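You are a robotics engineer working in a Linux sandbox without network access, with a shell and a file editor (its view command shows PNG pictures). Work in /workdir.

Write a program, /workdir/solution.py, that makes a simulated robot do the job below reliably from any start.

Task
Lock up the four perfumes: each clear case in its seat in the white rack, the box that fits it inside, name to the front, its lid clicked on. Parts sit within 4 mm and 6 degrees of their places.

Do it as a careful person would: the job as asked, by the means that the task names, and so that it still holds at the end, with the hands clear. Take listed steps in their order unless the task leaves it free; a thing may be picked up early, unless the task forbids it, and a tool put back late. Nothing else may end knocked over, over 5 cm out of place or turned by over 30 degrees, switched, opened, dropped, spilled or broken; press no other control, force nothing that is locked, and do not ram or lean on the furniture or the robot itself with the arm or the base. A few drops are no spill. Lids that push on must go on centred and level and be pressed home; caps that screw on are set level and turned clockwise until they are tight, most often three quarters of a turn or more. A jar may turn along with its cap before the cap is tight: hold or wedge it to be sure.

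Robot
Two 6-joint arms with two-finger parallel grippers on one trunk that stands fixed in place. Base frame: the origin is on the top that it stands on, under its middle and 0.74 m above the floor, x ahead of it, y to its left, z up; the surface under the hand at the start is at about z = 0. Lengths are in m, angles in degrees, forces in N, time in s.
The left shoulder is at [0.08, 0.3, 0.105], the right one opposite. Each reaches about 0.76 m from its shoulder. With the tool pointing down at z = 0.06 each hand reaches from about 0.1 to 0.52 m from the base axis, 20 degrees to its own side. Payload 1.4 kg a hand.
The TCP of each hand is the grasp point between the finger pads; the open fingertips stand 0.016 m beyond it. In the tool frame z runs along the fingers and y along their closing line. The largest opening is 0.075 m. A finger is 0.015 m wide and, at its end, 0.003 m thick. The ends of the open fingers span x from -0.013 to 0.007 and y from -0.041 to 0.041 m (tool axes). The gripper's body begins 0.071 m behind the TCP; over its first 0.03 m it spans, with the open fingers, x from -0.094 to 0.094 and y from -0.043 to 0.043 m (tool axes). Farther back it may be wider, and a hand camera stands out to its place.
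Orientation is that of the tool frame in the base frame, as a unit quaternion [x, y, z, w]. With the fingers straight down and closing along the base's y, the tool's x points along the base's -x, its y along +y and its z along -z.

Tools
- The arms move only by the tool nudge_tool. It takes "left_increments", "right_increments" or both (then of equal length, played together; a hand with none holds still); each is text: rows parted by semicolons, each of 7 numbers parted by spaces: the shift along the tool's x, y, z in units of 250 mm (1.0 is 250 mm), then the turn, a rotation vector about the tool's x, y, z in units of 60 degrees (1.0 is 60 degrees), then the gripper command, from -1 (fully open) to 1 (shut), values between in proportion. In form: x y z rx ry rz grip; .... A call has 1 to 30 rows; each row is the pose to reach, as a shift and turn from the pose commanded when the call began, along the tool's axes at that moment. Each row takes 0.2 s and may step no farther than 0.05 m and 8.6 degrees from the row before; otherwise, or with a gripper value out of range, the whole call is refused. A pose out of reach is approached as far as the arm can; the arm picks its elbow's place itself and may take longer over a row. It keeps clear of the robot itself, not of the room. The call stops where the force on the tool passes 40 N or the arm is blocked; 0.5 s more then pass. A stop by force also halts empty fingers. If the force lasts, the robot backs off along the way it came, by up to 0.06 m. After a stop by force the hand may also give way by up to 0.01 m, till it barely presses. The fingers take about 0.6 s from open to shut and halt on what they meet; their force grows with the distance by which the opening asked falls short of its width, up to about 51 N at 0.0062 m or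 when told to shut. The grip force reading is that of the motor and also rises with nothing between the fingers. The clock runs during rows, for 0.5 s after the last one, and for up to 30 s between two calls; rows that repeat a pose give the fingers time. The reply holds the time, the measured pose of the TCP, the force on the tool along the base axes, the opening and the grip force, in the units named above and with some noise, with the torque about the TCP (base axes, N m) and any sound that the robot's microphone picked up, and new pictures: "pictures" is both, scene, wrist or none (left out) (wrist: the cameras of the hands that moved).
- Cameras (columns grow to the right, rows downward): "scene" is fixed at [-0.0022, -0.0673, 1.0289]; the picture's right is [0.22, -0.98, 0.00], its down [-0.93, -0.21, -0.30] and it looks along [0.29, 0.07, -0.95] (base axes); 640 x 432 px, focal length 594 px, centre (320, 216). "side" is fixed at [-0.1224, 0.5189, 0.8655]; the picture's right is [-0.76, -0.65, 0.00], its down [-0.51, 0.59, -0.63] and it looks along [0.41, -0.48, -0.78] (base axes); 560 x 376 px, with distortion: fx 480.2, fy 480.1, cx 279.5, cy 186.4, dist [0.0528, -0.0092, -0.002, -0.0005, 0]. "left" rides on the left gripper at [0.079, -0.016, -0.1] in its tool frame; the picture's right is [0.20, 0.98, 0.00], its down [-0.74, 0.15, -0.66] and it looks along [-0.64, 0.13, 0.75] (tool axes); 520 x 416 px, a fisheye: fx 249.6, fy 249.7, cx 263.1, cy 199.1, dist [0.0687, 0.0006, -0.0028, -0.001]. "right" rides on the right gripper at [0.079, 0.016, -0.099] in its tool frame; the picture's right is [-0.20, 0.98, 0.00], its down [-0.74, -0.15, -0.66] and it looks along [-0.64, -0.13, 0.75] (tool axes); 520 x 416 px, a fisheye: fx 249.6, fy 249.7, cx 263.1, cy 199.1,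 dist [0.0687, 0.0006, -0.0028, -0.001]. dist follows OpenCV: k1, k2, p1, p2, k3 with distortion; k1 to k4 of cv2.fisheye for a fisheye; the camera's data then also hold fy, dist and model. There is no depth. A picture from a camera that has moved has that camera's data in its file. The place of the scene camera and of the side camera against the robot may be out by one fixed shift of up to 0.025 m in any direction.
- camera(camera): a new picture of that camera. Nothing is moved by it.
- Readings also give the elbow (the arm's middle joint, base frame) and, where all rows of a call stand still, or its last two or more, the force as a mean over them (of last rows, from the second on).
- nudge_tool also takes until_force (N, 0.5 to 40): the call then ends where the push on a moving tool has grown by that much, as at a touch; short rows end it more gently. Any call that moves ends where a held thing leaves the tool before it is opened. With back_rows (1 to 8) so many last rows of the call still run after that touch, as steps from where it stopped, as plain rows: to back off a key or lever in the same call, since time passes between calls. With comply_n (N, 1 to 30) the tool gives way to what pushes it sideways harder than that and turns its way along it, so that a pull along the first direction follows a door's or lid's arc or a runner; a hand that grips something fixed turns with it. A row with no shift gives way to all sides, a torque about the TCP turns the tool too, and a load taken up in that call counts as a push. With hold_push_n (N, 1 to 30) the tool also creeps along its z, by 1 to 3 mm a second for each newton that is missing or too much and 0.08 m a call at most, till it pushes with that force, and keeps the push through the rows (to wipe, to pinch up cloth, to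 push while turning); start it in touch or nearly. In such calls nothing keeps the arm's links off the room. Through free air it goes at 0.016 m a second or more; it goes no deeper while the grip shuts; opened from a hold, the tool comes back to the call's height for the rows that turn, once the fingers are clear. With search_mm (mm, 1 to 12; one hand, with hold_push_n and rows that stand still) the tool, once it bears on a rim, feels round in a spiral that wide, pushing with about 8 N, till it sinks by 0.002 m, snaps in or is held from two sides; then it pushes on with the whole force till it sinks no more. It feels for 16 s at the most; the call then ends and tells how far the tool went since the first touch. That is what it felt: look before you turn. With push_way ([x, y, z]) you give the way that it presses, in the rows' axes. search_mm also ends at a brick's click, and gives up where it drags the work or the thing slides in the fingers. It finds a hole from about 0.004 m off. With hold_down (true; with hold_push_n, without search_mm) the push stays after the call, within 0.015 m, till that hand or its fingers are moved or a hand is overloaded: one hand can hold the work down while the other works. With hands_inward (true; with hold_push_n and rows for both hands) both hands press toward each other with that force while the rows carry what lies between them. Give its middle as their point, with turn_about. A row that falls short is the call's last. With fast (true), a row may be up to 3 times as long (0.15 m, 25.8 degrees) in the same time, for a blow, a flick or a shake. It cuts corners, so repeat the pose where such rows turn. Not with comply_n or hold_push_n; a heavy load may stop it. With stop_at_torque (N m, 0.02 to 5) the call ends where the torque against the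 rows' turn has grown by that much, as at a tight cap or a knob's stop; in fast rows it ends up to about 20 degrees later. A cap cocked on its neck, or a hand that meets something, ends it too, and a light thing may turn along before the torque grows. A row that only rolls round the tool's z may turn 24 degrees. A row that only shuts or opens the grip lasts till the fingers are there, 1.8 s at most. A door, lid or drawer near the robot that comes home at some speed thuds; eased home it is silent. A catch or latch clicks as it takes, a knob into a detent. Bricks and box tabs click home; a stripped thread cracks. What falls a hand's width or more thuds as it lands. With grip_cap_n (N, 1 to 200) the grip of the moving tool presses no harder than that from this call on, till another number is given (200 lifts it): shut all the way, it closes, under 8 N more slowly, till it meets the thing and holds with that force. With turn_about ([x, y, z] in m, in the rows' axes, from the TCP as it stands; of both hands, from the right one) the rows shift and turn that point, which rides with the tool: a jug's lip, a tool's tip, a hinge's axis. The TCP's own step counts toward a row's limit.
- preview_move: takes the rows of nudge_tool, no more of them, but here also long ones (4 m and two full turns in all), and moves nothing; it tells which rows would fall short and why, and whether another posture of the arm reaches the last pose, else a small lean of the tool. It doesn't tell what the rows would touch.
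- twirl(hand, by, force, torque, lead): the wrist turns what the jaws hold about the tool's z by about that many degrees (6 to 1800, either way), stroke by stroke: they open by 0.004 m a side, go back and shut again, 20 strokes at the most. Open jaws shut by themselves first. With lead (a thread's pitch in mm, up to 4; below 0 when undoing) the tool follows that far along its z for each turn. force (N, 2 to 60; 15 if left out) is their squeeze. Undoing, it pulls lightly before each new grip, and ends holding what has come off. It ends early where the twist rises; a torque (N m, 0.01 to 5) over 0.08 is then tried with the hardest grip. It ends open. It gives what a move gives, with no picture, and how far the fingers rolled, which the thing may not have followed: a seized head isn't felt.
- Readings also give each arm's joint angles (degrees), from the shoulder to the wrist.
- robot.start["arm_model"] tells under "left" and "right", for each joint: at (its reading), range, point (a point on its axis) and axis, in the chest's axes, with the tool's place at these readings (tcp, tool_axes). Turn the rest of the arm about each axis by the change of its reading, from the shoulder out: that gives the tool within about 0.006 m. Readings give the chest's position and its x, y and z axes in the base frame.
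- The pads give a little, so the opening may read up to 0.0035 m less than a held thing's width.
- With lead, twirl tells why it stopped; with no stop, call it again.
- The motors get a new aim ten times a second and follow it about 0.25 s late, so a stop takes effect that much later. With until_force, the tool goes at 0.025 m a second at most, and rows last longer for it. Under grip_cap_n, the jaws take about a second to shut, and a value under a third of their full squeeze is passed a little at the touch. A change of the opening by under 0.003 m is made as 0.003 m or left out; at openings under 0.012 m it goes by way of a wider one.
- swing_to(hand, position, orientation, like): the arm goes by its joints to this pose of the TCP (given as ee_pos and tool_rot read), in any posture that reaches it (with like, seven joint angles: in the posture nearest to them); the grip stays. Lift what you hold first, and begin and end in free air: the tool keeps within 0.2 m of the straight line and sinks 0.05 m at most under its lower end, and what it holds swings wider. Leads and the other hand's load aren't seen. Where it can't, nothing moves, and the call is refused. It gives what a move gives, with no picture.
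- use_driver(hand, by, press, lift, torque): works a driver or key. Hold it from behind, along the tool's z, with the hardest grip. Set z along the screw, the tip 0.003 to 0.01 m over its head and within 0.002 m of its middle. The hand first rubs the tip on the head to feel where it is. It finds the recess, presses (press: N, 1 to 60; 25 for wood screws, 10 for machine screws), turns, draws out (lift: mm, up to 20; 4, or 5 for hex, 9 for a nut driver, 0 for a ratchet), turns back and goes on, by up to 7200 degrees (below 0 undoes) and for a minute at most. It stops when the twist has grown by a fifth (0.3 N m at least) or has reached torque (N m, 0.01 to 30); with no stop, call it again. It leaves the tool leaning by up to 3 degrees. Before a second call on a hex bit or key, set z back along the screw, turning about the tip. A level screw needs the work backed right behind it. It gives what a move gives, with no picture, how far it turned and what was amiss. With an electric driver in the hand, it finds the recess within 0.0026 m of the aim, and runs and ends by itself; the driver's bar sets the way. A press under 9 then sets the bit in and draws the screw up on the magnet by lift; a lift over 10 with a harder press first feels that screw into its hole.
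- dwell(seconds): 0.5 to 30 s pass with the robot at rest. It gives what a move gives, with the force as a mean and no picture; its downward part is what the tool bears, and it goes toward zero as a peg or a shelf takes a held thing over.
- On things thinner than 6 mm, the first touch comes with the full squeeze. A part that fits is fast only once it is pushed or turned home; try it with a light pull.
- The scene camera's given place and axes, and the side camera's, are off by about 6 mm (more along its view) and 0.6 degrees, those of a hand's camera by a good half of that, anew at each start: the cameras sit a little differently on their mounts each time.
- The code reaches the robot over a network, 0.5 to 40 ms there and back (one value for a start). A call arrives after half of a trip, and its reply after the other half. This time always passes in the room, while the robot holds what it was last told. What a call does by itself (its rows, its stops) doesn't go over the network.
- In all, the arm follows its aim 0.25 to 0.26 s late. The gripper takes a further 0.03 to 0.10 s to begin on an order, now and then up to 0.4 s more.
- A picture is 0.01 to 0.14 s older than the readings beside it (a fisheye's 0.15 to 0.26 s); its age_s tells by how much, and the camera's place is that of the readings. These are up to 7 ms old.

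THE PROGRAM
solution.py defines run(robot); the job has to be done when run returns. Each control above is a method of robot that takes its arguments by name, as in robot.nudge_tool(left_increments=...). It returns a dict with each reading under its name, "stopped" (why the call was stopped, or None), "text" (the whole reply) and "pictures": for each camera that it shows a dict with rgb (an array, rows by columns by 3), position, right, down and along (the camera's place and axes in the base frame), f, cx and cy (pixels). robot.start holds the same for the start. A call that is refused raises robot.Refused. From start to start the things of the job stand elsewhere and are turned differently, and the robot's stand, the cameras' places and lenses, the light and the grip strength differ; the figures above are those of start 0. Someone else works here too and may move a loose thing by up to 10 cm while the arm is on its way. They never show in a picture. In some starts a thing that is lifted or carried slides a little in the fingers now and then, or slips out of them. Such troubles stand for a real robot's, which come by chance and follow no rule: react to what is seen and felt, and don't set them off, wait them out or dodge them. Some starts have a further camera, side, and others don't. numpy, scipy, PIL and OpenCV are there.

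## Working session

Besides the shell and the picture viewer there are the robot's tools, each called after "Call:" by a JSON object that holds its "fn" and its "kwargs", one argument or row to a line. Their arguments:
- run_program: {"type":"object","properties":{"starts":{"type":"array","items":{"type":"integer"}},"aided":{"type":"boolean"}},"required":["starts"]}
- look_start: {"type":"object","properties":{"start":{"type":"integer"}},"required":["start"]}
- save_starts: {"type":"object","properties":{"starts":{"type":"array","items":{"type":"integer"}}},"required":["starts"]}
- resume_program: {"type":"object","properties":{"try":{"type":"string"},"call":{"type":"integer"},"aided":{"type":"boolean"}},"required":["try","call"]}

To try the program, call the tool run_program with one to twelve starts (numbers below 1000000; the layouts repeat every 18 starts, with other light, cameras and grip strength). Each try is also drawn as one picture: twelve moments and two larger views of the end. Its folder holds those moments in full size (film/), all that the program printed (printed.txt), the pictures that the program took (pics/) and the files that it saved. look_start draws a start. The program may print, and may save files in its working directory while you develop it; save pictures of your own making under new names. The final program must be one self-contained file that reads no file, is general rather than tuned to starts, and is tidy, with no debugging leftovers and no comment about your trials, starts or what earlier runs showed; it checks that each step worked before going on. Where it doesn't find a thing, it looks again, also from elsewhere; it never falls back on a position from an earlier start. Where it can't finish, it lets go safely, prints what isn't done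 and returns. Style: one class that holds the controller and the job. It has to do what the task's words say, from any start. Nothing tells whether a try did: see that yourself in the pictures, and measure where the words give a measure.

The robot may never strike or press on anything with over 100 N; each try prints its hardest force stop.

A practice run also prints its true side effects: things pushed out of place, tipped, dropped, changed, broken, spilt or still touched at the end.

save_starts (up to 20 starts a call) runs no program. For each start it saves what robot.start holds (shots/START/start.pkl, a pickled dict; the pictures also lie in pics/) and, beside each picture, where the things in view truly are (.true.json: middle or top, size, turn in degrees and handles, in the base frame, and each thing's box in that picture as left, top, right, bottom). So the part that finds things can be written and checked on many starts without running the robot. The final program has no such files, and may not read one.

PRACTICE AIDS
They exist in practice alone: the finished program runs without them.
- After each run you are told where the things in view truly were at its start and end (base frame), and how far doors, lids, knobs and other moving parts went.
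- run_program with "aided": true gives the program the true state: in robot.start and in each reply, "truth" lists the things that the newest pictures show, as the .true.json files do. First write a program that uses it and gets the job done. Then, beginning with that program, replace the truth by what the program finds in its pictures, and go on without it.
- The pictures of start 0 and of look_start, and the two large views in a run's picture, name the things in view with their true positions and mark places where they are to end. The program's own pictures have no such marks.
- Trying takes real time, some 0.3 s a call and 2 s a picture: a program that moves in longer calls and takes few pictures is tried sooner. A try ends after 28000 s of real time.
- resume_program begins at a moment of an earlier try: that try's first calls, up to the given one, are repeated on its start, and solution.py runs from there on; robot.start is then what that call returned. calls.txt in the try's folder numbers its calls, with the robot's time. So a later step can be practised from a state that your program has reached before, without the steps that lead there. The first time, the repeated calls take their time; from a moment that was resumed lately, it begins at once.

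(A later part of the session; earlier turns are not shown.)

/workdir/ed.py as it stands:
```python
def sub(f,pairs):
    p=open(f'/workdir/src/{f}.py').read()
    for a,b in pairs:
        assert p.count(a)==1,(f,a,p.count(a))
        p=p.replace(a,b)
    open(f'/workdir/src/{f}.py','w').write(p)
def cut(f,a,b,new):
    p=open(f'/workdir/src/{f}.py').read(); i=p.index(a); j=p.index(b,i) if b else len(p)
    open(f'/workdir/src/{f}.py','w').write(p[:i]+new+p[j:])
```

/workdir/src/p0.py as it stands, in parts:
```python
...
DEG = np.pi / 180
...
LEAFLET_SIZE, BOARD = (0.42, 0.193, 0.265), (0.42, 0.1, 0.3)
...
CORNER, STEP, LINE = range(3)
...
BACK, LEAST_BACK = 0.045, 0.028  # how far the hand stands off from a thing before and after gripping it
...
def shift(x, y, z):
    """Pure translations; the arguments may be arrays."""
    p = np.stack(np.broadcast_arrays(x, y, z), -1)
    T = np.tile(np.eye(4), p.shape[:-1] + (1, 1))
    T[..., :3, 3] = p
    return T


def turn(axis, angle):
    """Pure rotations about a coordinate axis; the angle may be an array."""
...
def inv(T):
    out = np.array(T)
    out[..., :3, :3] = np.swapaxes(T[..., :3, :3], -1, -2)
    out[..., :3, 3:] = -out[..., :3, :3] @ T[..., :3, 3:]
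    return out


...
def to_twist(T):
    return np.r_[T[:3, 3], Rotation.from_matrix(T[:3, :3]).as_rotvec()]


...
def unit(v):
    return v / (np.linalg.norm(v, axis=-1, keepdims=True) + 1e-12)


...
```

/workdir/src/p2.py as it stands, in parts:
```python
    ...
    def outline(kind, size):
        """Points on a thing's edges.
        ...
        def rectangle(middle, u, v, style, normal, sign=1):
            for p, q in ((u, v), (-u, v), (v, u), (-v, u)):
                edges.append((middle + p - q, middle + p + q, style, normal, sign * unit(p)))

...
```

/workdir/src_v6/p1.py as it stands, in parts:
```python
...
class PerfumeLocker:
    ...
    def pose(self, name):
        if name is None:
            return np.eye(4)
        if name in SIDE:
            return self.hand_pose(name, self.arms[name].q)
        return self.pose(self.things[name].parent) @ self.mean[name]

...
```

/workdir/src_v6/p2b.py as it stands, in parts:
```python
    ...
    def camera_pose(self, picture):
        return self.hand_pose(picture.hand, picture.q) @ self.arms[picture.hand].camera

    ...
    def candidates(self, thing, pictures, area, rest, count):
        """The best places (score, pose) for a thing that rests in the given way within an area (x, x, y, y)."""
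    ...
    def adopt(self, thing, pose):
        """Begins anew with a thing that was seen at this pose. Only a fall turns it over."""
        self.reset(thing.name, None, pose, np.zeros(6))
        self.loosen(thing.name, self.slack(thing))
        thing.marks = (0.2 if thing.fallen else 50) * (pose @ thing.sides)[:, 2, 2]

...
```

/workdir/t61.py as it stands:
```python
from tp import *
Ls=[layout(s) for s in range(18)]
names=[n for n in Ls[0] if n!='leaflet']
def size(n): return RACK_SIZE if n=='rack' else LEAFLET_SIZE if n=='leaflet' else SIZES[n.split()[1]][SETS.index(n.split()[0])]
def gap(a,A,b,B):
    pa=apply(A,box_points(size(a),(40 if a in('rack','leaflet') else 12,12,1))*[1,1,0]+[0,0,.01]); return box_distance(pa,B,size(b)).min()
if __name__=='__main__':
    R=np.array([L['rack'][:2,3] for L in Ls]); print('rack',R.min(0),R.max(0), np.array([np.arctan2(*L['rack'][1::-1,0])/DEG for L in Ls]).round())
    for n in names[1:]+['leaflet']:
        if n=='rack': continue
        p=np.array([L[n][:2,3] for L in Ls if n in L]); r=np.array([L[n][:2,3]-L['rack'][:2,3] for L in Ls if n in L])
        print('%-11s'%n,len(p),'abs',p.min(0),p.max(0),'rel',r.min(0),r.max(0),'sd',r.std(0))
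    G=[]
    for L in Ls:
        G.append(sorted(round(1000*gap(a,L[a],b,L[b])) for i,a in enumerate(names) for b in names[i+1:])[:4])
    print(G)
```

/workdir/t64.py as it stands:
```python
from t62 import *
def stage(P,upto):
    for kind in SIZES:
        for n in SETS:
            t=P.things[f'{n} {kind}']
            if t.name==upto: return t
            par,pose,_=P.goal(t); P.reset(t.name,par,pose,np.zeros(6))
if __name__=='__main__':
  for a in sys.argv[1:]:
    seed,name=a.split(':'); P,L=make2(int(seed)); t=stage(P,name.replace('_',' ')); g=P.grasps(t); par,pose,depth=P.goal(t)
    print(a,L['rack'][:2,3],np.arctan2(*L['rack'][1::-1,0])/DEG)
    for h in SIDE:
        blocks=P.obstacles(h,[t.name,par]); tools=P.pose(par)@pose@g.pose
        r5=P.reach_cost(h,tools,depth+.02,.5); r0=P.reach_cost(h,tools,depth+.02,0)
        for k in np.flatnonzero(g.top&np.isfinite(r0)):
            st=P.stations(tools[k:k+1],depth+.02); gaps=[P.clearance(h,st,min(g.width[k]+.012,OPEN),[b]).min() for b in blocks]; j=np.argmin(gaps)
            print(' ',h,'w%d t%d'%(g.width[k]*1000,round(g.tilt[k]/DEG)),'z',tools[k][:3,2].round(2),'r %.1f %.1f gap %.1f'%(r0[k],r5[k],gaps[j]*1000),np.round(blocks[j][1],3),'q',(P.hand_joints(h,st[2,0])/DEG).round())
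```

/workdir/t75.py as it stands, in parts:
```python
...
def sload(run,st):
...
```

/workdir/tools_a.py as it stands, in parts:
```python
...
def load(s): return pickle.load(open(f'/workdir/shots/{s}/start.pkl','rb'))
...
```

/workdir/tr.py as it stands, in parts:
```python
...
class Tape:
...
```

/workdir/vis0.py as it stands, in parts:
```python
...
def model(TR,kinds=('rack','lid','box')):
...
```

View /workdir/v/m0.png

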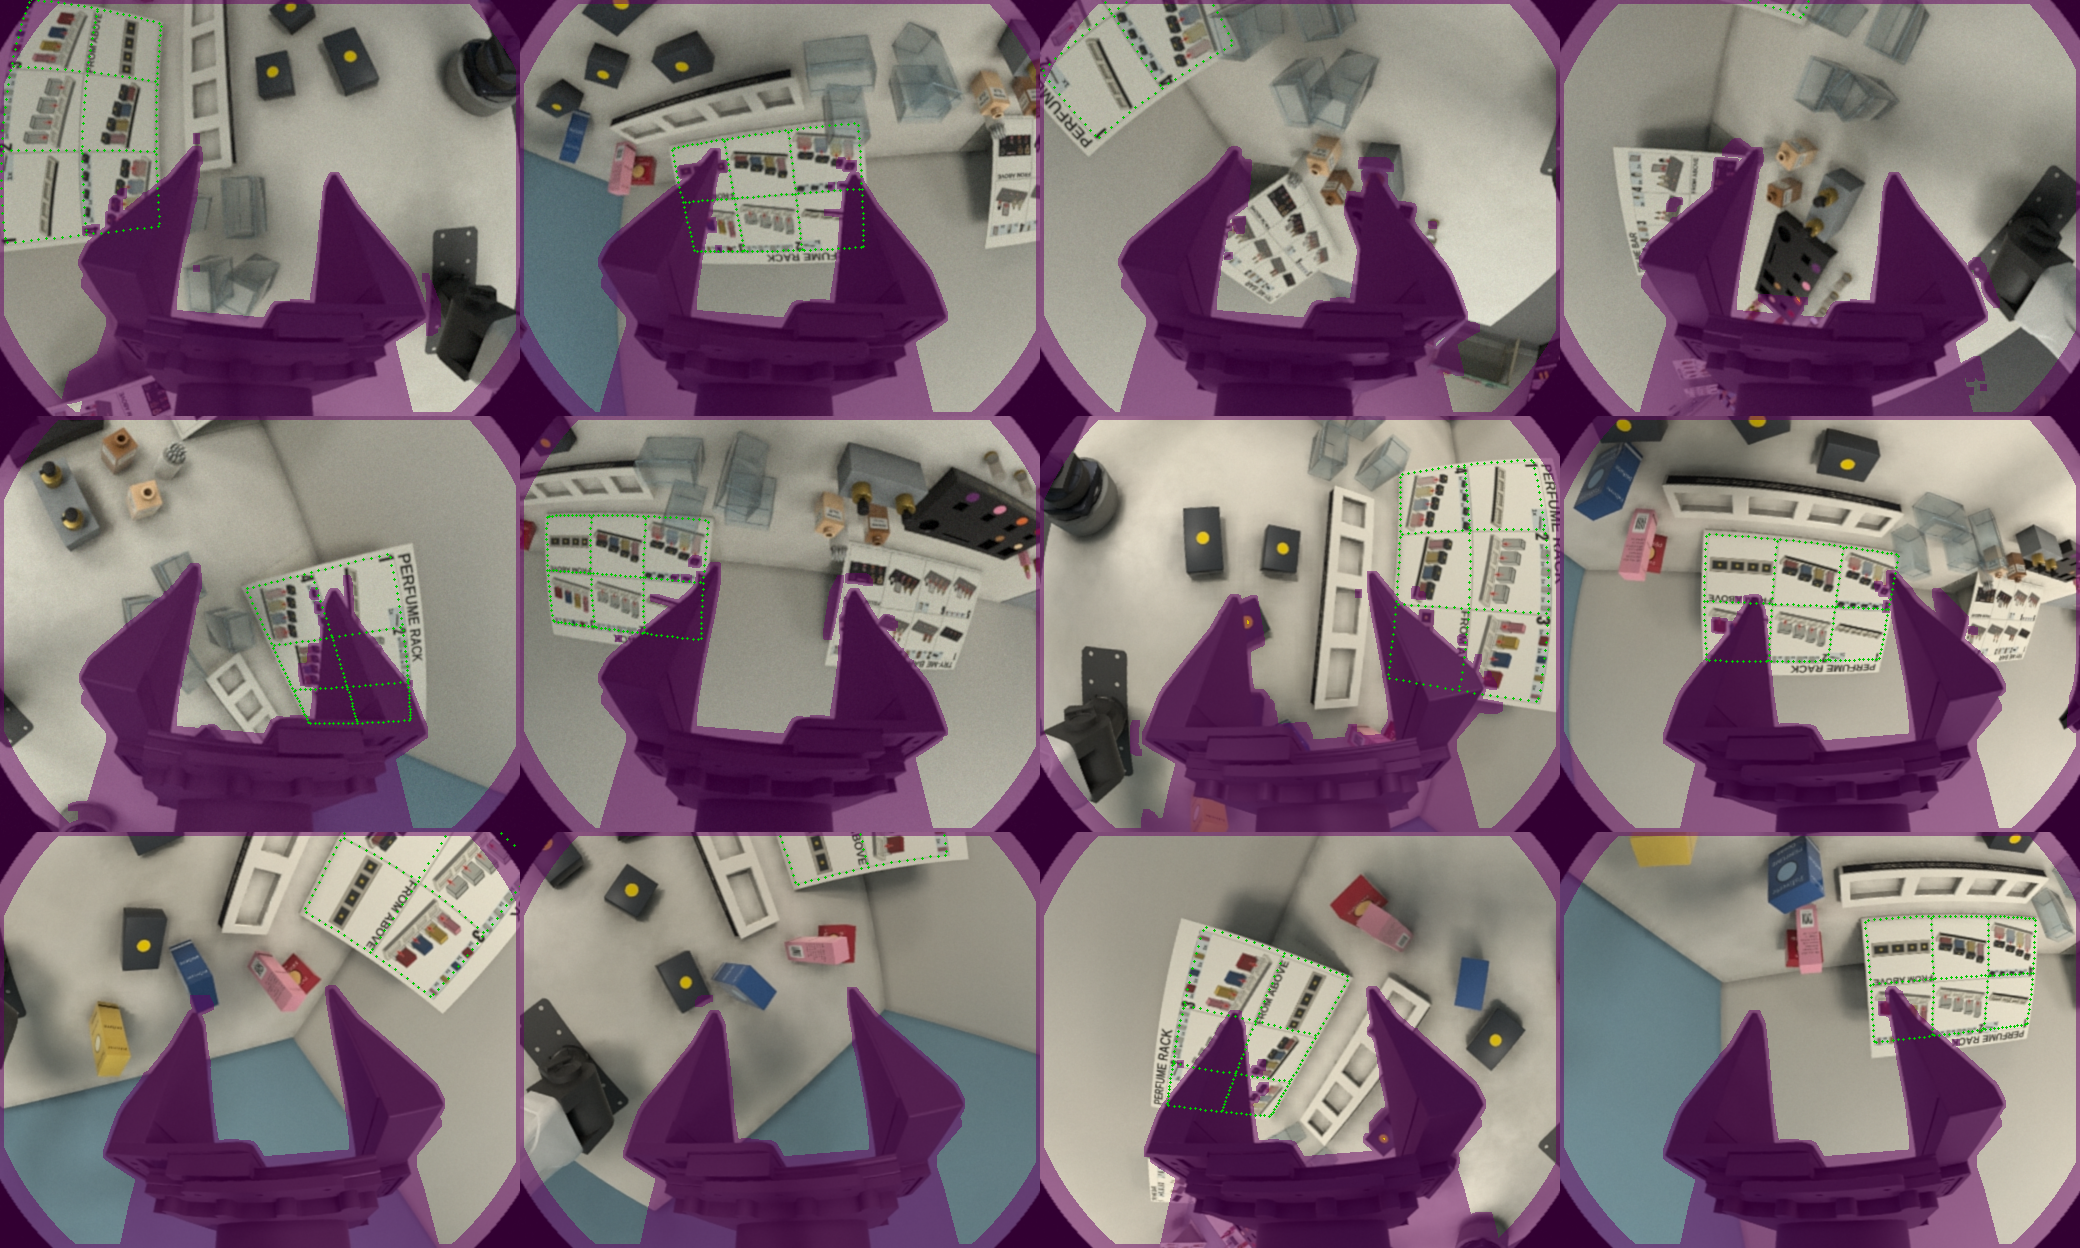

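```bash
cd /workdir && export OMP_NUM_THREADS=1 OPENBLAS_NUM_THREADS=1 && python3 - <<'E'
from ed import sub
sub('p2',[("""            up, normal, foot = np.array([0, 0.5, 0.866]), np.array([0, -0.866, 0.5]), np.array([0, -d / 2, 0.002])
            edges += [(foot + s * up - 0.2 * x, foot + s * up + 0.2 * x, LINE, normal, up) for s in (0.009, 0.138, 0.268)]
            edges += [(foot + s * x + 0.01 * up, foot + s * x + 0.268 * up, LINE, normal, x) for s in (-0.203, -0.068, 0.068, 0.203)]
""","""            up = BOARD[2] / 2 * np.array([0, np.sin(LEAN), np.cos(LEAN)])
            rectangle(up - d / 2 * y, w / 2 * x, up, STEP, unit(np.cross(x, up)))
"""),
("""            elif thing.kind == 'rack':
                cue = 1 + green / 0.3
""","""            elif thing.kind == 'rack':
                cue = 1 + green / 0.3
"""),
("""                grey = cv2.GaussianBlur(green, (0, 0), 0.5)
                cue = np.clip(cv2.morphologyEx(grey, cv2.MORPH_BLACKHAT, np.ones((7, 7))) / 0.06, 0, 1.5)
""","""                cue = 1 + cv2.morphologyEx(green, cv2.MORPH_CLOSE, np.ones((7, 7))) / 0.3
"""),
("if thing.kind in ('case', 'leaflet'):\n            ridge = middle - (cue[:, :-10] + cue[:, 10:]) / 2\n            light = np.log(np.maximum(rgb[..., 1], 0.02))\n            if thing.kind == 'case':\n                flanks = np.maximum(light[:, :-10], light[:, 10:])\n                ridge = np.maximum(ridge, 2 * (light[:, 5:-5] - flanks) * (flanks < -0.7))\n                ridge = np.maximum(ridge, 1.3 * (np.minimum(light[:, :-10], light[:, 10:]) - light[:, 5:-5]) * (middle > 0.15))\n",
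"if thing.kind == 'case':\n            ridge = middle - (cue[:, :-10] + cue[:, 10:]) / 2\n            light = np.log(np.maximum(rgb[..., 1], 0.02))\n            flanks = np.maximum(light[:, :-10], light[:, 10:])\n            ridge = np.maximum(ridge, 2 * (light[:, 5:-5] - flanks) * (flanks < -0.7))\n            ridge = np.maximum(ridge, 1.3 * (np.minimum(light[:, :-10], light[:, 10:]) - light[:, 5:-5]) * (middle > 0.15))\n")])
sub('p0',[("LEAFLET_SIZE, BOARD = (0.42, 0.193, 0.265), (0.42, 0.1, 0.3)","LEAFLET_SIZE, BOARD, LEAN = (0.42, 0.193, 0.265), (0.42, 0.1, 0.3), 30 * DEG")])
sub('p1',[("turn(0, -30 * DEG) @ shift(0, 0.05, 0)","turn(0, -LEAN) @ shift(0, BOARD[1] / 2, 0)")])
E
cat tp.py | head -12; cat build.py; python3 build.py rec,p0,p1,p2,p2b,p3,p4,p5,dev,dev2
cat > t76.py <<'E'
from t75 import *
part=int(sys.argv[1]); out=[]
ds=[d for d in sorted(glob.glob('/workdir/runs/0[123]*_start*')) if glob.glob(d+'/ck_*.pkl') and os.path.exists(d+'/log.pkl')]
for d in ds[part::2]:
    run,st=map(int,re.findall(r'(\d+)_start(\d+)',d)[0])
    try: P,pics,true=sload(run,st)
    except Exception as e: continue
    if true is None or len(pics)<12: continue
    out.append((run,st,P.pose('rack'),true,[(np.log(cv2.GaussianBlur(p.rgb[...,1],(0,0),.6)).astype(np.float16),np.packbits(p.free),P.camera_pose(p),{k:v for k,v in p.lens.items() if k!='rgb'}) for p in pics]))
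pickle.dump(out,open(f'/tmp/leaf{part}.pkl','wb')); print(len(out))
E
(timeout 550 python3 t76.py 0 & timeout 550 python3 t76.py 1; wait); ls -la /tmp/leaf*
```

```text
import sys,time
exec(''.join(open(f'/workdir/src/{p}.py').read() for p in ('p0','p1','p2','p2b','p3','p4','p5','dev')))
from tools_a import *
np.set_printoptions(precision=3,suppress=True,linewidth=200)
def tname0(k):
    if k=='perfume rack': return 'rack'
    if k=='perfume rack leaflet': return 'leaflet'
    if k.startswith('box') and k[3:].isdigit(): return SETS[(int(k[3:])-36)//12]+' box'
    if k.endswith('security case'): return k.split()[0]+' case'
    if k.endswith('case lid'): return k.split()[0]+' lid'
def layout(s):
    T={}
import sys
parts=sys.argv[1].split(','); out=sys.argv[2] if len(sys.argv)>2 else '/workdir/solution.py'
s=''.join(open(f'/workdir/src/{p}.py').read() for p in parts)
if 'dev' in parts:
    s=s.replace("quality=matched.mean(), count=len(matched))","quality=matched.mean(), count=len(matched), edges=edges, error=error, weight=share, peak=peak)")
    s=s.replace("inner=inner[shown],","inner=inner[shown], index=np.flatnonzero(shown),")
open(out,'w').write(s)
48
48
-rw-r--r-- 1 agent agent 265198137 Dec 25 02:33 /tmp/leaf0.pkl
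-rw-r--r-- 1 agent agent 265198138 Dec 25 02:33 /tmp/leaf1.pkl
```

```bash
cd /workdir && export OMP_NUM_THREADS=1 OPENBLAS_NUM_THREADS=1 && grep -n "LEAN" src/p*.py | cut -c1-160; cat > t77.py <<'E'
from tr import *
D=pickle.load(open(f'/tmp/leaf{sys.argv[1]}.pkl','rb'))
P=PerfumeLocker(Tape([],0)); t=P.things['leaflet']; P.camera_pose=lambda p:p.cam
def pic(g,free,cam,lens,k,s):
    g=g.astype(np.float32)
    p=SimpleNamespace(cam=cam,lens=lens,free=np.unpackbits(free)[:g.size].reshape(g.shape)>0,cues={})
    p.cues['leaflet',None]=1+(cv2.morphologyEx(g,cv2.MORPH_CLOSE,np.ones((k,k))) if k>1 else g)/s
    return p
c0=PerfumeLocker.contrast
for k,s,views,wm in eval(sys.argv[2]):
    E=[]; t0=time.time(); P.contrast=lambda th,poses,pics,w:c0(P,th,poses,pics,w*wm)
    for run,st,rack,true,raw in D:
        pics=[pic(*raw[i],k,s) for i in views]
        x,y=rack[:2,3]; c=P.candidates(t,pics,(x+.15,x+.26,y-.1,y+.15),np.eye(4),2)
        E.append((*(c[0][1]-true)[:2,3]*1000,to_twist(inv(true)@c[0][1])[5]/DEG,c[0][0]*100,c[1][0]*100))
    E=np.array(E); print(k,s,views,wm,'mean',E.mean(0),'sd',E.std(0),'max',np.abs(E[:,:3]).max(0),'min score %.0f'%E[:,3].min(),'%.1fs'%((time.time()-t0)/len(D)),flush=True)
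E
(timeout 570 python3 t77.py 0 "[(7,.3,(0,1,6,7),1),(7,.3,(0,1,6,7),2),(1,.3,(0,1,6,7),2)]" & timeout 570 python3 t77.py 1 "[(7,.3,(0,1,6,7),1),(7,.3,(0,1,6,7),2),(1,.3,(0,1,6,7),1)]"; wait)
```

```text
src/p0.py:25:LEAFLET_SIZE, BOARD, LEAN = (0.42, 0.193, 0.265), (0.42, 0.1, 0.3), 30 * DEG
src/p1.py:113:            return self.pose(thing.name) @ shift(0, -thing.size[1] / 2, 0) @ turn(0, -LEAN) @ shift(0, BOARD[1] / 2, 0), np.array(BOARD)
src/p2.py:27:            up = BOARD[2] / 2 * np.array([0, np.sin(LEAN), np.cos(LEAN)])
7 0.3 (0, 1, 6, 7) 1 mean [11.1 -1.3  0.  22.1 18.1] sd [14.7  6.8  2.1  3.5  3.1] max [41.2 16.6  4.5] min score 14 1.0s
7 0.3 (0, 1, 6, 7) 1 mean [ 9.  -3.  -0.1 22.  18.2] sd [23.4  6.9  2.3  3.4  3.5] max [88.8 17.5  6.3] min score 15 1.0s
7 0.3 (0, 1, 6, 7) 2 mean [12.8 -1.   0.2 36.3 30.9] sd [12.4  7.2  1.6  4.6  4.1] max [30.  20.1  3.8] min score 26 1.0s
7 0.3 (0, 1, 6, 7) 2 mean [15.3 -1.6  0.1 36.  30.4] sd [7.6 6.6 1.7 4.7 4.9] max [26.1 16.8  3.5] min score 27 1.0s
1 0.3 (0, 1, 6, 7) 1 mean [ 8.1 -2.1  0.1 30.2 22.6] sd [9.4 6.6 1.  4.7 3.5] max [22.3 22.8  2.7] min score 20 1.0s
1 0.3 (0, 1, 6, 7) 2 mean [13.9 -1.6  0.1 44.6 35.8] sd [3.4 7.2 1.  5.3 4.6] max [22.6 17.   2.3] min score 32 1.0s
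```

```bash
cd /workdir && export OMP_NUM_THREADS=1 OPENBLAS_NUM_THREADS=1 && cat > t78.py <<'E'
import sys; sys.argv=[0,'0','[]']
exec(open('t77.py').read())
G=globals(); S=[(true,[pic(*raw[i],1,.3) for i in range(12)]) for run,st,rack,true,raw in D[::2]]
for lean in (24,27,30,33):
  for L in (.285,.297,.31):
    G['LEAN']=lean*DEG; G['BOARD']=(.42,.1,L)
    import tp; tp.LEAN=lean*DEG; tp.BOARD=(.42,.1,L)
    t.outline=P.outline('leaflet',t.size); dx=np.arange(-.01,.03,.002)
    s=np.mean([c0(P,t,true@shift(0,dx,0),pics,.005) for true,pics in S],0)
    print(lean,L,'%.0f mm %.3f'%(dx[s.argmax()]*1000,s.max()),flush=True)
E
(timeout 570 python3 t78.py & timeout 570 python3 t77.py 1 "[(1,.3,(0,1,6,7),2),(1,.3,(0,1,6,7),3),(1,.3,tuple(range(12)),2),(1,.2,tuple(range(12)),2)]"; wait)
```

```text
24 0.285 12 mm 0.474
24 0.297 14 mm 0.568
24 0.31 12 mm 0.454
27 0.285 10 mm 0.474
27 0.297 12 mm 0.549
27 0.31 10 mm 0.474
30 0.285 10 mm 0.467
30 0.297 12 mm 0.390
30 0.31 8 mm 0.538
33 0.285 12 mm 0.381
33 0.297 12 mm 0.367
33 0.31 10 mm 0.419
1 0.3 (0, 1, 6, 7) 2 mean [12.2 -2.1 -0.1 43.9 35.6] sd [8.2 7.2 1.2 6.  4.2] max [23.1 16.9  3. ] min score 32 1.0s
1 0.3 (0, 1, 6, 7) 3 mean [13.8 -1.2  0.1 51.1 44.1] sd [8.5 7.3 1.2 6.9 6.1] max [25.  18.9  3.2] min score 37 1.0s
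1 0.3 (0, 1, 2, 3, 4, 5, 6, 7, 8, 9, 10, 11) 2 mean [12.7  0.8  0.  45.8 34.1] sd [3.5 4.1 1.5 4.7 3.7] max [23.8 11.2  2.9] min score 36 3.0s
1 0.2 (0, 1, 2, 3, 4, 5, 6, 7, 8, 9, 10, 11) 2 mean [12.5  0.9 -0.1 54.5 41.5] sd [3.8 3.8 1.4 5.  4.4] max [25.6  9.7  4.1] min score 45 3.0s
```

```bash
cd /workdir && export OMP_NUM_THREADS=1 OPENBLAS_NUM_THREADS=1 && python3 - <<'E'
from ed import sub
sub('p0',[("LEAFLET_SIZE, BOARD, LEAN = (0.42, 0.193, 0.265), (0.42, 0.1, 0.3), 30 * DEG","LEAFLET_SIZE, LEAFLET_LEAN = (0.42, 0.1, 0.297), 26 * DEG")])
sub('p1',[("return self.pose(thing.name) @ shift(0, -thing.size[1] / 2, 0) @ turn(0, -LEAN) @ shift(0, BOARD[1] / 2, 0), np.array(BOARD)","return self.pose(thing.name) @ turn(0, -LEAFLET_LEAN) @ shift(0, thing.size[1] / 2, 0), thing.size")])
sub('p2',[("""            up = BOARD[2] / 2 * np.array([0, np.sin(LEAN), np.cos(LEAN)])
            rectangle(up - d / 2 * y, w / 2 * x, up, STEP, unit(np.cross(x, up)))
""","""            up = h / 2 * (np.sin(LEAFLET_LEAN) * y + np.cos(LEAFLET_LEAN) * z)
            rectangle(up, w / 2 * x, up, STEP, unit(np.cross(x, up)))
"""),
("""            elif thing.kind == 'leaflet':
                cue = 1 + cv2.morphologyEx(green, cv2.MORPH_CLOSE, np.ones((7, 7))) / 0.3
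""",""),
("elif thing.kind == 'rack':\n                cue","elif thing.kind in ('rack', 'leaflet'):\n                cue")])
sub('p2b',[("        out = width * (model.b[k]","        out = width * (2 if thing.kind == 'leaflet' else 1) * (model.b[k]"),
("""        area = (x + 0.16, x + 0.28, y - 0.1, y + 0.13)
        _, pose = self.candidates(self.things['leaflet'], own['left'][:2] + own['right'][:2], area, np.eye(4), 2)[0]
""","""        _, pose = self.candidates(self.things['leaflet'], pictures, (x + 0.06, x + 0.19, y - 0.1, y + 0.15), np.eye(4), 2)[0]
""")])
E
sed -n 105,118p src/p1.py; sed -i 's/(x+.15,x+.26,y-.1,y+.15)/(x+.06,x+.19,y-.1,y+.15)/; s/^        pics=\[pic/        true=true@shift(0,-.0835,0); pics=[pic/' t77.py
(timeout 570 python3 t77.py 0 "[(1,.3,tuple(range(12)),1)]" & timeout 570 python3 t77.py 1 "[(1,.3,tuple(range(12)),1)]"; wait); grep -n "leaflet" t62.py t64.py tp.py src/dev*.py | cut -c1-260
```

```text
            return np.eye(4)
        if name in SIDE:
            return self.hand_pose(name, self.arms[name].q)
        return self.pose(self.things[name].parent) @ self.mean[name]

    def block(self, thing):
        """The pose and size of the block that a thing takes up. The leaflet's is a board that leans back."""
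        if thing.kind == 'leaflet':
            return self.pose(thing.name) @ turn(0, -LEAFLET_LEAN) @ shift(0, thing.size[1] / 2, 0), thing.size
        return self.pose(thing.name), thing.size

    def sensitivity(self, name):
        """How the pose of a hand or thing, in its own axes, depends on the filter's errors."""
        J = np.zeros((6, len(self.cov)))
1 0.3 (0, 1, 2, 3, 4, 5, 6, 7, 8, 9, 10, 11) 1 mean [ 0.4  0.9  0.2 62.9 43.2] sd [2.6 2.1 0.8 4.3 4.3] max [7.4 6.1 1.6] min score 52 3.1s
1 0.3 (0, 1, 2, 3, 4, 5, 6, 7, 8, 9, 10, 11) 1 mean [ 0.3  1.   0.3 63.2 42.6] sd [2.2 1.9 0.6 4.8 3.5] max [5.1 5.8 1.6] min score 50 3.1s
t62.py:7:        L['leaflet']=shift(c[0]+g.uniform(.19,.24),c[1]+g.uniform(-.06,.1),0)@turn(2,(-90+g.uniform(-4,4))*DEG)
t62.py:8:        if gap('rack',L['rack'],'leaflet',L['leaflet'])<.015: continue
t62.py:20:    P=make(seed%18); L=synth(seed) if seed<5000 else {'leaflet':P.pose('leaflet'),**Ls[seed%18]}
tp.py:7:    if k=='perfume rack leaflet': return 'leaflet'
tp.py:17:    L.setdefault('leaflet',shift(L['rack'][0,3]+.2,L['rack'][1,3]+.03,0)@turn(2,-np.pi/2))
src/dev.py:5:    if k=='perfume rack leaflet': return 'leaflet'
```

```bash
cd /workdir && export OMP_NUM_THREADS=1 OPENBLAS_NUM_THREADS=1 && cat t62.py | cut -c1-240; sed -n 10,30p tp.py | cut -c1-200; cat src/dev.py | cut -c1-200 | head -30
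```

```text
from t61 import *
REL={n:np.array([L[n][:2,3]-L['rack'][:2,3] for L in Ls]) for n in names if n!='rack'}
def synth(seed):
    g=np.random.default_rng(seed)
    while True:
        c=g.uniform([.31,-.11],[.44 if seed<1000 else .43,.11]); L={'rack':shift(*c,0)@turn(2,(-90+g.uniform(-13,13))*DEG)}
        L['leaflet']=shift(c[0]+g.uniform(.19,.24),c[1]+g.uniform(-.06,.1),0)@turn(2,(-90+g.uniform(-4,4))*DEG)
        if gap('rack',L['rack'],'leaflet',L['leaflet'])<.015: continue
        for n in g.permutation(list(REL)):
            for _ in range(300):
                p=c+g.uniform(REL[n].min(0)-.02,REL[n].max(0)+.02)
                T=shift(*p,0)@turn(2,(-90+g.uniform(-35,35) if g.random()<.6 else g.uniform(0,360))*DEG)
                if np.hypot(p[0]-.08,abs(p[1])-.3)>.53 or p[0]<.09: continue
                pts=apply(T,box_points(size(n),(5,5,1))*[1,1,0]+[0,0,.01])
                if min(box_distance(pts,shift(x,y,0),s).min() for x,y,s in STAND)<.005: continue
                if all(gap(n,T,m,M)>.016 for m,M in L.items()): L[str(n)]=T; break
            else: break
        else: return L
def make2(seed):
    P=make(seed%18); L=synth(seed) if seed<5000 else {'leaflet':P.pose('leaflet'),**Ls[seed%18]}
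    for k,T in L.items(): P.adopt(P.things[k],T); P.things[k].marks[0]+=5
    P.clutter=max(T[1,3] for k,T in L.items() if 'case' in k)+.08
    if seed>=1000:
        g=np.random.default_rng(seed+5)
        for h in SIDE:
            P.mean[h,'zero']=g.normal(0,1.5*DEG,6); P.mean[h,'base']=from_twist(g.normal(0,spread(.007,.5))); P.mean[h,'mount']=from_twist(g.normal(0,spread(.003,1.2)))
    return P,L
def go(P,h,q):
    P.route(h,q); P.arms[h].q=q
def handle(P,t,log):
    t.setbacks+=.5
    if t.parent not in SIDE:
        s=P.plan(t)
        if s is None:
            h,tool,way=P.plan_drag(t); P.mean[t.name]=way@P.mean[t.name]; log.append(t.name+' DRAG'); return
        t.stand=s.stand; go(P,OTHER[s.hand],PARK); st=P.stations(s.tool,.03,BACK if np.isfinite(P.reach_cost(s.hand,s.tool,0,0)) else LEAST_BACK); log+=[t.name+' short']*(not np.isfinite(P.reach_cost(s.hand,s.tool,0,0))); go(P,s.hand,P.hand
        P.arms[s.hand].q=P.hand_joints(s.hand,st[0]); P.take(s.hand,t); P.arms[s.hand].opening=s.width; P.arms[s.hand].q=P.hand_joints(s.hand,st[2])
    s=P.plan(t); h=s.hand; hold=P.mean[t.name]
    if s.stand is None:
        par,pose,depth=P.goal(t); pose=pose@turn(2,s.half*np.pi); tool=P.pose(par)@pose@inv(hold)
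        go(P,h,P.hand_joints(h,shift(0,0,depth+.022)@tool))
        if t.kind=='lid':
            P.travel=lambda hand,q:go(P,hand,q)
            try: P.assist(t); go(P,OTHER[h],PARK)
            except Trouble as e: log.append(f'{t.name} assist {e}'); P.arms[OTHER[h]].q=PARK.copy()
        t.done=True
    else:
        t.stand=None; par,pose=None,s.stand; tool=pose@inv(hold); go(P,h,P.hand_joints(h,shift(0,0,.03)@tool)); log.append(t.name+' regrip')
    P.arms[h].held=None; P.reset(t.name,par,pose,np.zeros(6)); P.arms[h].q=P.hand_joints(h,tool@shift(0,0,-.045)); P.arms[h].opening=min(s.width+.013,OPEN)
def trial(seed):
    P,L=make2(seed); log=[]
    for _ in range(ROUNDS):
        while t:=P.next_thing():
            try: handle(P,t,log)
            except Trouble as e: log.append(f'{t.name} !{e}'); t.setbacks+=.5
        for t in P.things.values(): t.setbacks=min(t.setbacks,2)
    left=[t.name for t in P.things.values() if t.kind in SIZES and not t.done]
    from collections import Counter
    print(seed,'regrips',sum('regrip' in l for l in log),dict(Counter(l for l in log if 'regrip' not in l)) or '','LEFT %s'%left if left else '',flush=True)
if __name__=='__main__':
    for seed in range(int(sys.argv[1]),int(sys.argv[2])): trial(seed)
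    if k.endswith('case lid'): return k.split()[0]+' lid'
def layout(s):
    T={}
    for x in [x for x in list(range(22))+[23,36,39,54]+list(range(1000,1012)) if x%18==s%18]: T.update(truth(x))
    return {tname0(k):shift(t['centre'][0],t['centre'][1],0)@turn(2,t['yaw']*DEG) for k,t in T.items() if tname0(k)}
def make(s):
    P=PerfumeLocker(SimpleNamespace(start=load(s),Refused=KeyError)); L=layout(s)
    L.setdefault('leaflet',shift(L['rack'][0,3]+.2,L['rack'][1,3]+.03,0)@turn(2,-np.pi/2))
    for k,T in L.items(): P.adopt(P.things[k],T); P.things[k].marks[0]+=5
    for h in SIDE:
        P.arms[h].q=PARK.copy(); d=P.reply['pictures'][h]
        P.arms[h].camera=inv(chain(h,P.readings(h))[-1])@frame(Rotation.from_matrix(np.array([d['right'],d['down'],d['along']]).T).as_matrix(),d['position'])
    P.clutter=max(T[1,3] for k,T in L.items() if 'case' in k)+.08
    return P

def tname(t):
    k=t['name']
    if k=='perfume rack': return 'rack'
    if k=='perfume rack leaflet': return 'leaflet'
    if k=='perfume box':
        return 'box?'
    if k.endswith('security case'): return k.split()[0]+' case'
    if k.endswith('case lid'): return k.split()[0]+' lid'
def tmap(L):
    out={}
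    for t in L:
        n=tname(t)
        if n=='box?': n=SETS[int(np.argmin([np.abs(np.sort(s)-np.sort(t['size'])).sum() for s in SIZES['box']]))]+' box'
        if n: out[n]=t
    return out
def tpose(t): return shift(t['centre'][0],t['centre'][1],t['foot_top_z'][0])@turn(2,t['yaw']*DEG)
```

```bash
cd /workdir && export OMP_NUM_THREADS=1 OPENBLAS_NUM_THREADS=1 && grep -n "LEAFLET\|def gap\|def size\|size=" t61.py | cut -c1-240; sed -i 's/LEAFLET_SIZE/(.42,.193,.265)/g' t61.py
python3 - <<'E'
s=open('/workdir/t62.py').read()
s=s.replace("    for k,T in L.items(): P.adopt(","    L['leaflet']=L['leaflet']@shift(0,-.0835,0)\n    for k,T in L.items(): P.adopt(").replace("c[0]+g.uniform(.19,.24)","c[0]+g.uniform(.17,.24)")
open('/workdir/t62.py','w').write(s)
E
cat > src/dev4.py <<'E'

# dev only: odd starts use the short stand-off for every pick
_reach0=PerfumeLocker.reach_cost
def _reach(s,hand,poses,rise,spare,back=BACK):
    if poses.ndim==2 and rise==0 and int(_os.getcwd().split('start')[-1])%2: return np.inf
    return _reach0(s,hand,poses,rise,spare,back)
PerfumeLocker.reach_cost=_reach
E
python3 build.py rec,p0,p1,p2,p2b,p3,p4,p5,dev,dev2,dev4; cat resume.txt
(timeout 570 python3 t62.py 5000 5018 > /tmp/s0.txt 2>&1 & timeout 570 python3 t62.py 1000 1018 > /tmp/s1.txt 2>&1; wait); cat /tmp/s0.txt /tmp/s1.txt | cut -c1-200
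```

```text
4:def size(n): return RACK_SIZE if n=='rack' else LEAFLET_SIZE if n=='leaflet' else SIZES[n.split()[1]][SETS.index(n.split()[0])]
5:def gap(a,A,b,B):
/workdir/runs/023_start1001/ck_254.pkl
5000 regrips 1  
5001 regrips 3  
5002 regrips 3  
5003 regrips 3  
5004 regrips 2  
5005 regrips 3  
5006 regrips 3  
5007 regrips 2  
5008 regrips 3  
5009 regrips 2  
5010 regrips 3  
5011 regrips 2  
5012 regrips 5  
5013 regrips 2  
5014 regrips 2  
5015 regrips 3  
5016 regrips 1  
5017 regrips 3  
1000 regrips 3  
1001 regrips 2  
1002 regrips 3  
1003 regrips 2  
1004 regrips 2  
1005 regrips 4  
1006 regrips 2  
1007 regrips 3  
1008 regrips 2  
1009 regrips 4  
1010 regrips 3 {'squat case !it is out of reach': 1, 'squat case DRAG': 1} 
1011 regrips 3  
1012 regrips 2  
1013 regrips 2  
1014 regrips 2  
1015 regrips 3 {'slim box short': 1} 
1016 regrips 3  
1017 regrips 3  
```

Call:
{"fn": "run_program", "kwargs": {
  "starts": [412,415],
  "aided": true
}}

```text
start 412: the program ran to its end; ended at 760 s after 337 calls; force stops 0; side effects: none; picture: runs/031_start412/film.png
truly, at the start (base frame, m): perfume rack middle [0.411, -0.091, 0.011], turned -90.0 degrees; tall security case middle [0.344, 0.251, 0.054], turned -115.0 degrees; perfume box middle [0.475, -0.335, 0.059], turned 83.0 degrees; slim security case middle [0.449, 0.15, 0.046], turned -110.0 degrees; perfume box middle [0.209, -0.421, 0.051], turned -114.0 degrees; broad security case middle [0.418, 0.262, 0.038], turned -94.0 degrees; perfume box middle [0.334, -0.329, 0.043], turned -67.0 degrees; squat security case middle [0.352, 0.149, 0.03], turned -92.0 degrees; perfume box middle [0.554, -0.357, 0.035], turned -114.0 degrees; tall case lid middle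 [0.256, -0.145, 0.015], turned -148.0 degrees; slim case lid middle [0.295, -0.038, 0.015], turned -90.0 degrees; broad case lid middle [0.264, -0.286, 0.015], turned -92.0 degrees; squat case lid middle [0.185, -0.042, 0.015], turned -78.0 degrees; buff tester bottle middle [0.43, 0.39, 0.037], turned -99.0 degrees; bottle pump middle [0.33, 0.403, 0.052], turned -90.0 degrees; pump holder middle [0.33, 0.435, 0.028], turned -90.0 degrees
truly, at the end (base frame, m): perfume rack middle [0.411, -0.091, 0.011], turned -90.0 degrees; tall security case middle [0.41, 0.051, 0.062], turned 90.0 degrees; perfume box middle [0.409, 0.053, 0.071], turned -90.0 degrees; slim security case middle [0.41, -0.026, 0.054], turned -90.0 degrees; perfume box middle [0.409, -0.027, 0.063], turned -90.0 degrees; broad security case middle [0.41, -0.115, 0.046], turned -90.0 degrees; perfume box middle [0.409, -0.114, 0.055], turned -90.0 degrees; squat security case middle [0.411, -0.217, 0.038], turned -90.0 degrees; perfume box middle [0.41, -0.217, 0.047], turned -90.0 degrees; tall case lid middle [0.41, 0.051, 0.124], turned -90.0 degrees; slim case lid middle [0.41, -0.026, 0.108], turned -89.0 degrees; broad case lid middle [0.41, -0.115, 0.092], turned -89.0 degrees; squat case lid middle [0.411, -0.217, 0.076], turned -89.0 degrees; bottle pump middle [0.33, 0.403, 0.052], turned -90.0 degrees; bottle pump middle [0.33, 0.467, 0.052], turned -90.0 degrees; pump holder middle [0.33, 0.435, 0.028], turned -90.0 degrees
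calls 337 pics 88 sim 760 real 678 cpu 52

start 415: the program ran to its end; ended at 840 s after 364 calls; force stops 0; side effects: none; picture: runs/031_start415/film.png
truly, at the start (base frame, m): perfume rack middle [0.422, -0.052, 0.011], turned -89.0 degrees; tall security case middle [0.24, 0.304, 0.054], turned -62.0 degrees; perfume box middle [0.417, -0.302, 0.059], turned -101.0 degrees; slim security case middle [0.424, 0.177, 0.046], turned 25.0 degrees; perfume box middle [0.373, -0.405, 0.051], turned -174.0 degrees; broad security case middle [0.339, 0.285, 0.038], turned -172.0 degrees; perfume box middle [0.349, -0.294, 0.043], turned -109.0 degrees; squat security case middle [0.344, 0.203, 0.03], turned -90.0 degrees; perfume box middle [0.489, -0.411, 0.035], turned -125.0 degrees; tall case lid middle [0.29, -0.114, 0.015], turned -116.0 degrees; slim case lid middle [0.256, 0.009, 0.015], turned -130.0 degrees; broad case lid middle [0.166, -0.142, 0.015], turned 43.0 degrees; squat case lid middle [0.145, 0.069, 0.015], turned 66.0 degrees; buff tester bottle middle [0.43, 0.44, 0.037], turned -99.0 degrees; bottle pump middle [0.33, 0.453, 0.052], turned -90.0 degrees; pump holder middle [0.33, 0.485, 0.028], turned -90.0 degrees
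truly, at the end (base frame, m): perfume rack middle [0.422, -0.052, 0.011], turned -89.0 degrees; tall security case middle [0.418, 0.091, 0.062], turned -89.0 degrees; perfume box middle [0.416, 0.092, 0.071], turned -89.0 degrees; slim security case middle [0.419, 0.013, 0.054], turned -88.0 degrees; perfume box middle [0.418, 0.014, 0.063], turned -88.0 degrees; broad security case middle [0.422, -0.076, 0.046], turned 91.0 degrees; perfume box middle [0.421, -0.078, 0.055], turned -89.0 degrees; squat security case middle [0.426, -0.177, 0.038], turned -89.0 degrees; perfume box middle [0.426, -0.178, 0.047], turned -89.0 degrees; tall case lid middle [0.418, 0.091, 0.124], turned -90.0 degrees; slim case lid middle [0.419, 0.013, 0.108], turned -88.0 degrees; broad case lid middle [0.422, -0.076, 0.092], turned -89.0 degrees; squat case lid middle [0.426, -0.177, 0.076], turned 91.0 degrees; bottle pump middle [0.33, 0.453, 0.052], turned -90.0 degrees; bottle pump middle [0.33, 0.517, 0.052], turned -90.0 degrees; pump holder middle [0.33, 0.485, 0.028], turned -90.0 degrees
T 190 slim box it has slid in the fingers
calls 364 pics 93 sim 840 real 737 cpu 53
```

```bash
cd /workdir && cp -r src src_v7 && python3 build.py rec,p0,p1,p2,p2b,p3,p4,p5,dev,dev2 && python3 -c "import ast;ast.parse(open('solution.py').read())" && df -h /workdir | tail -1
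```

```text
/dev/vda        252G   18G   64G  22% /
```

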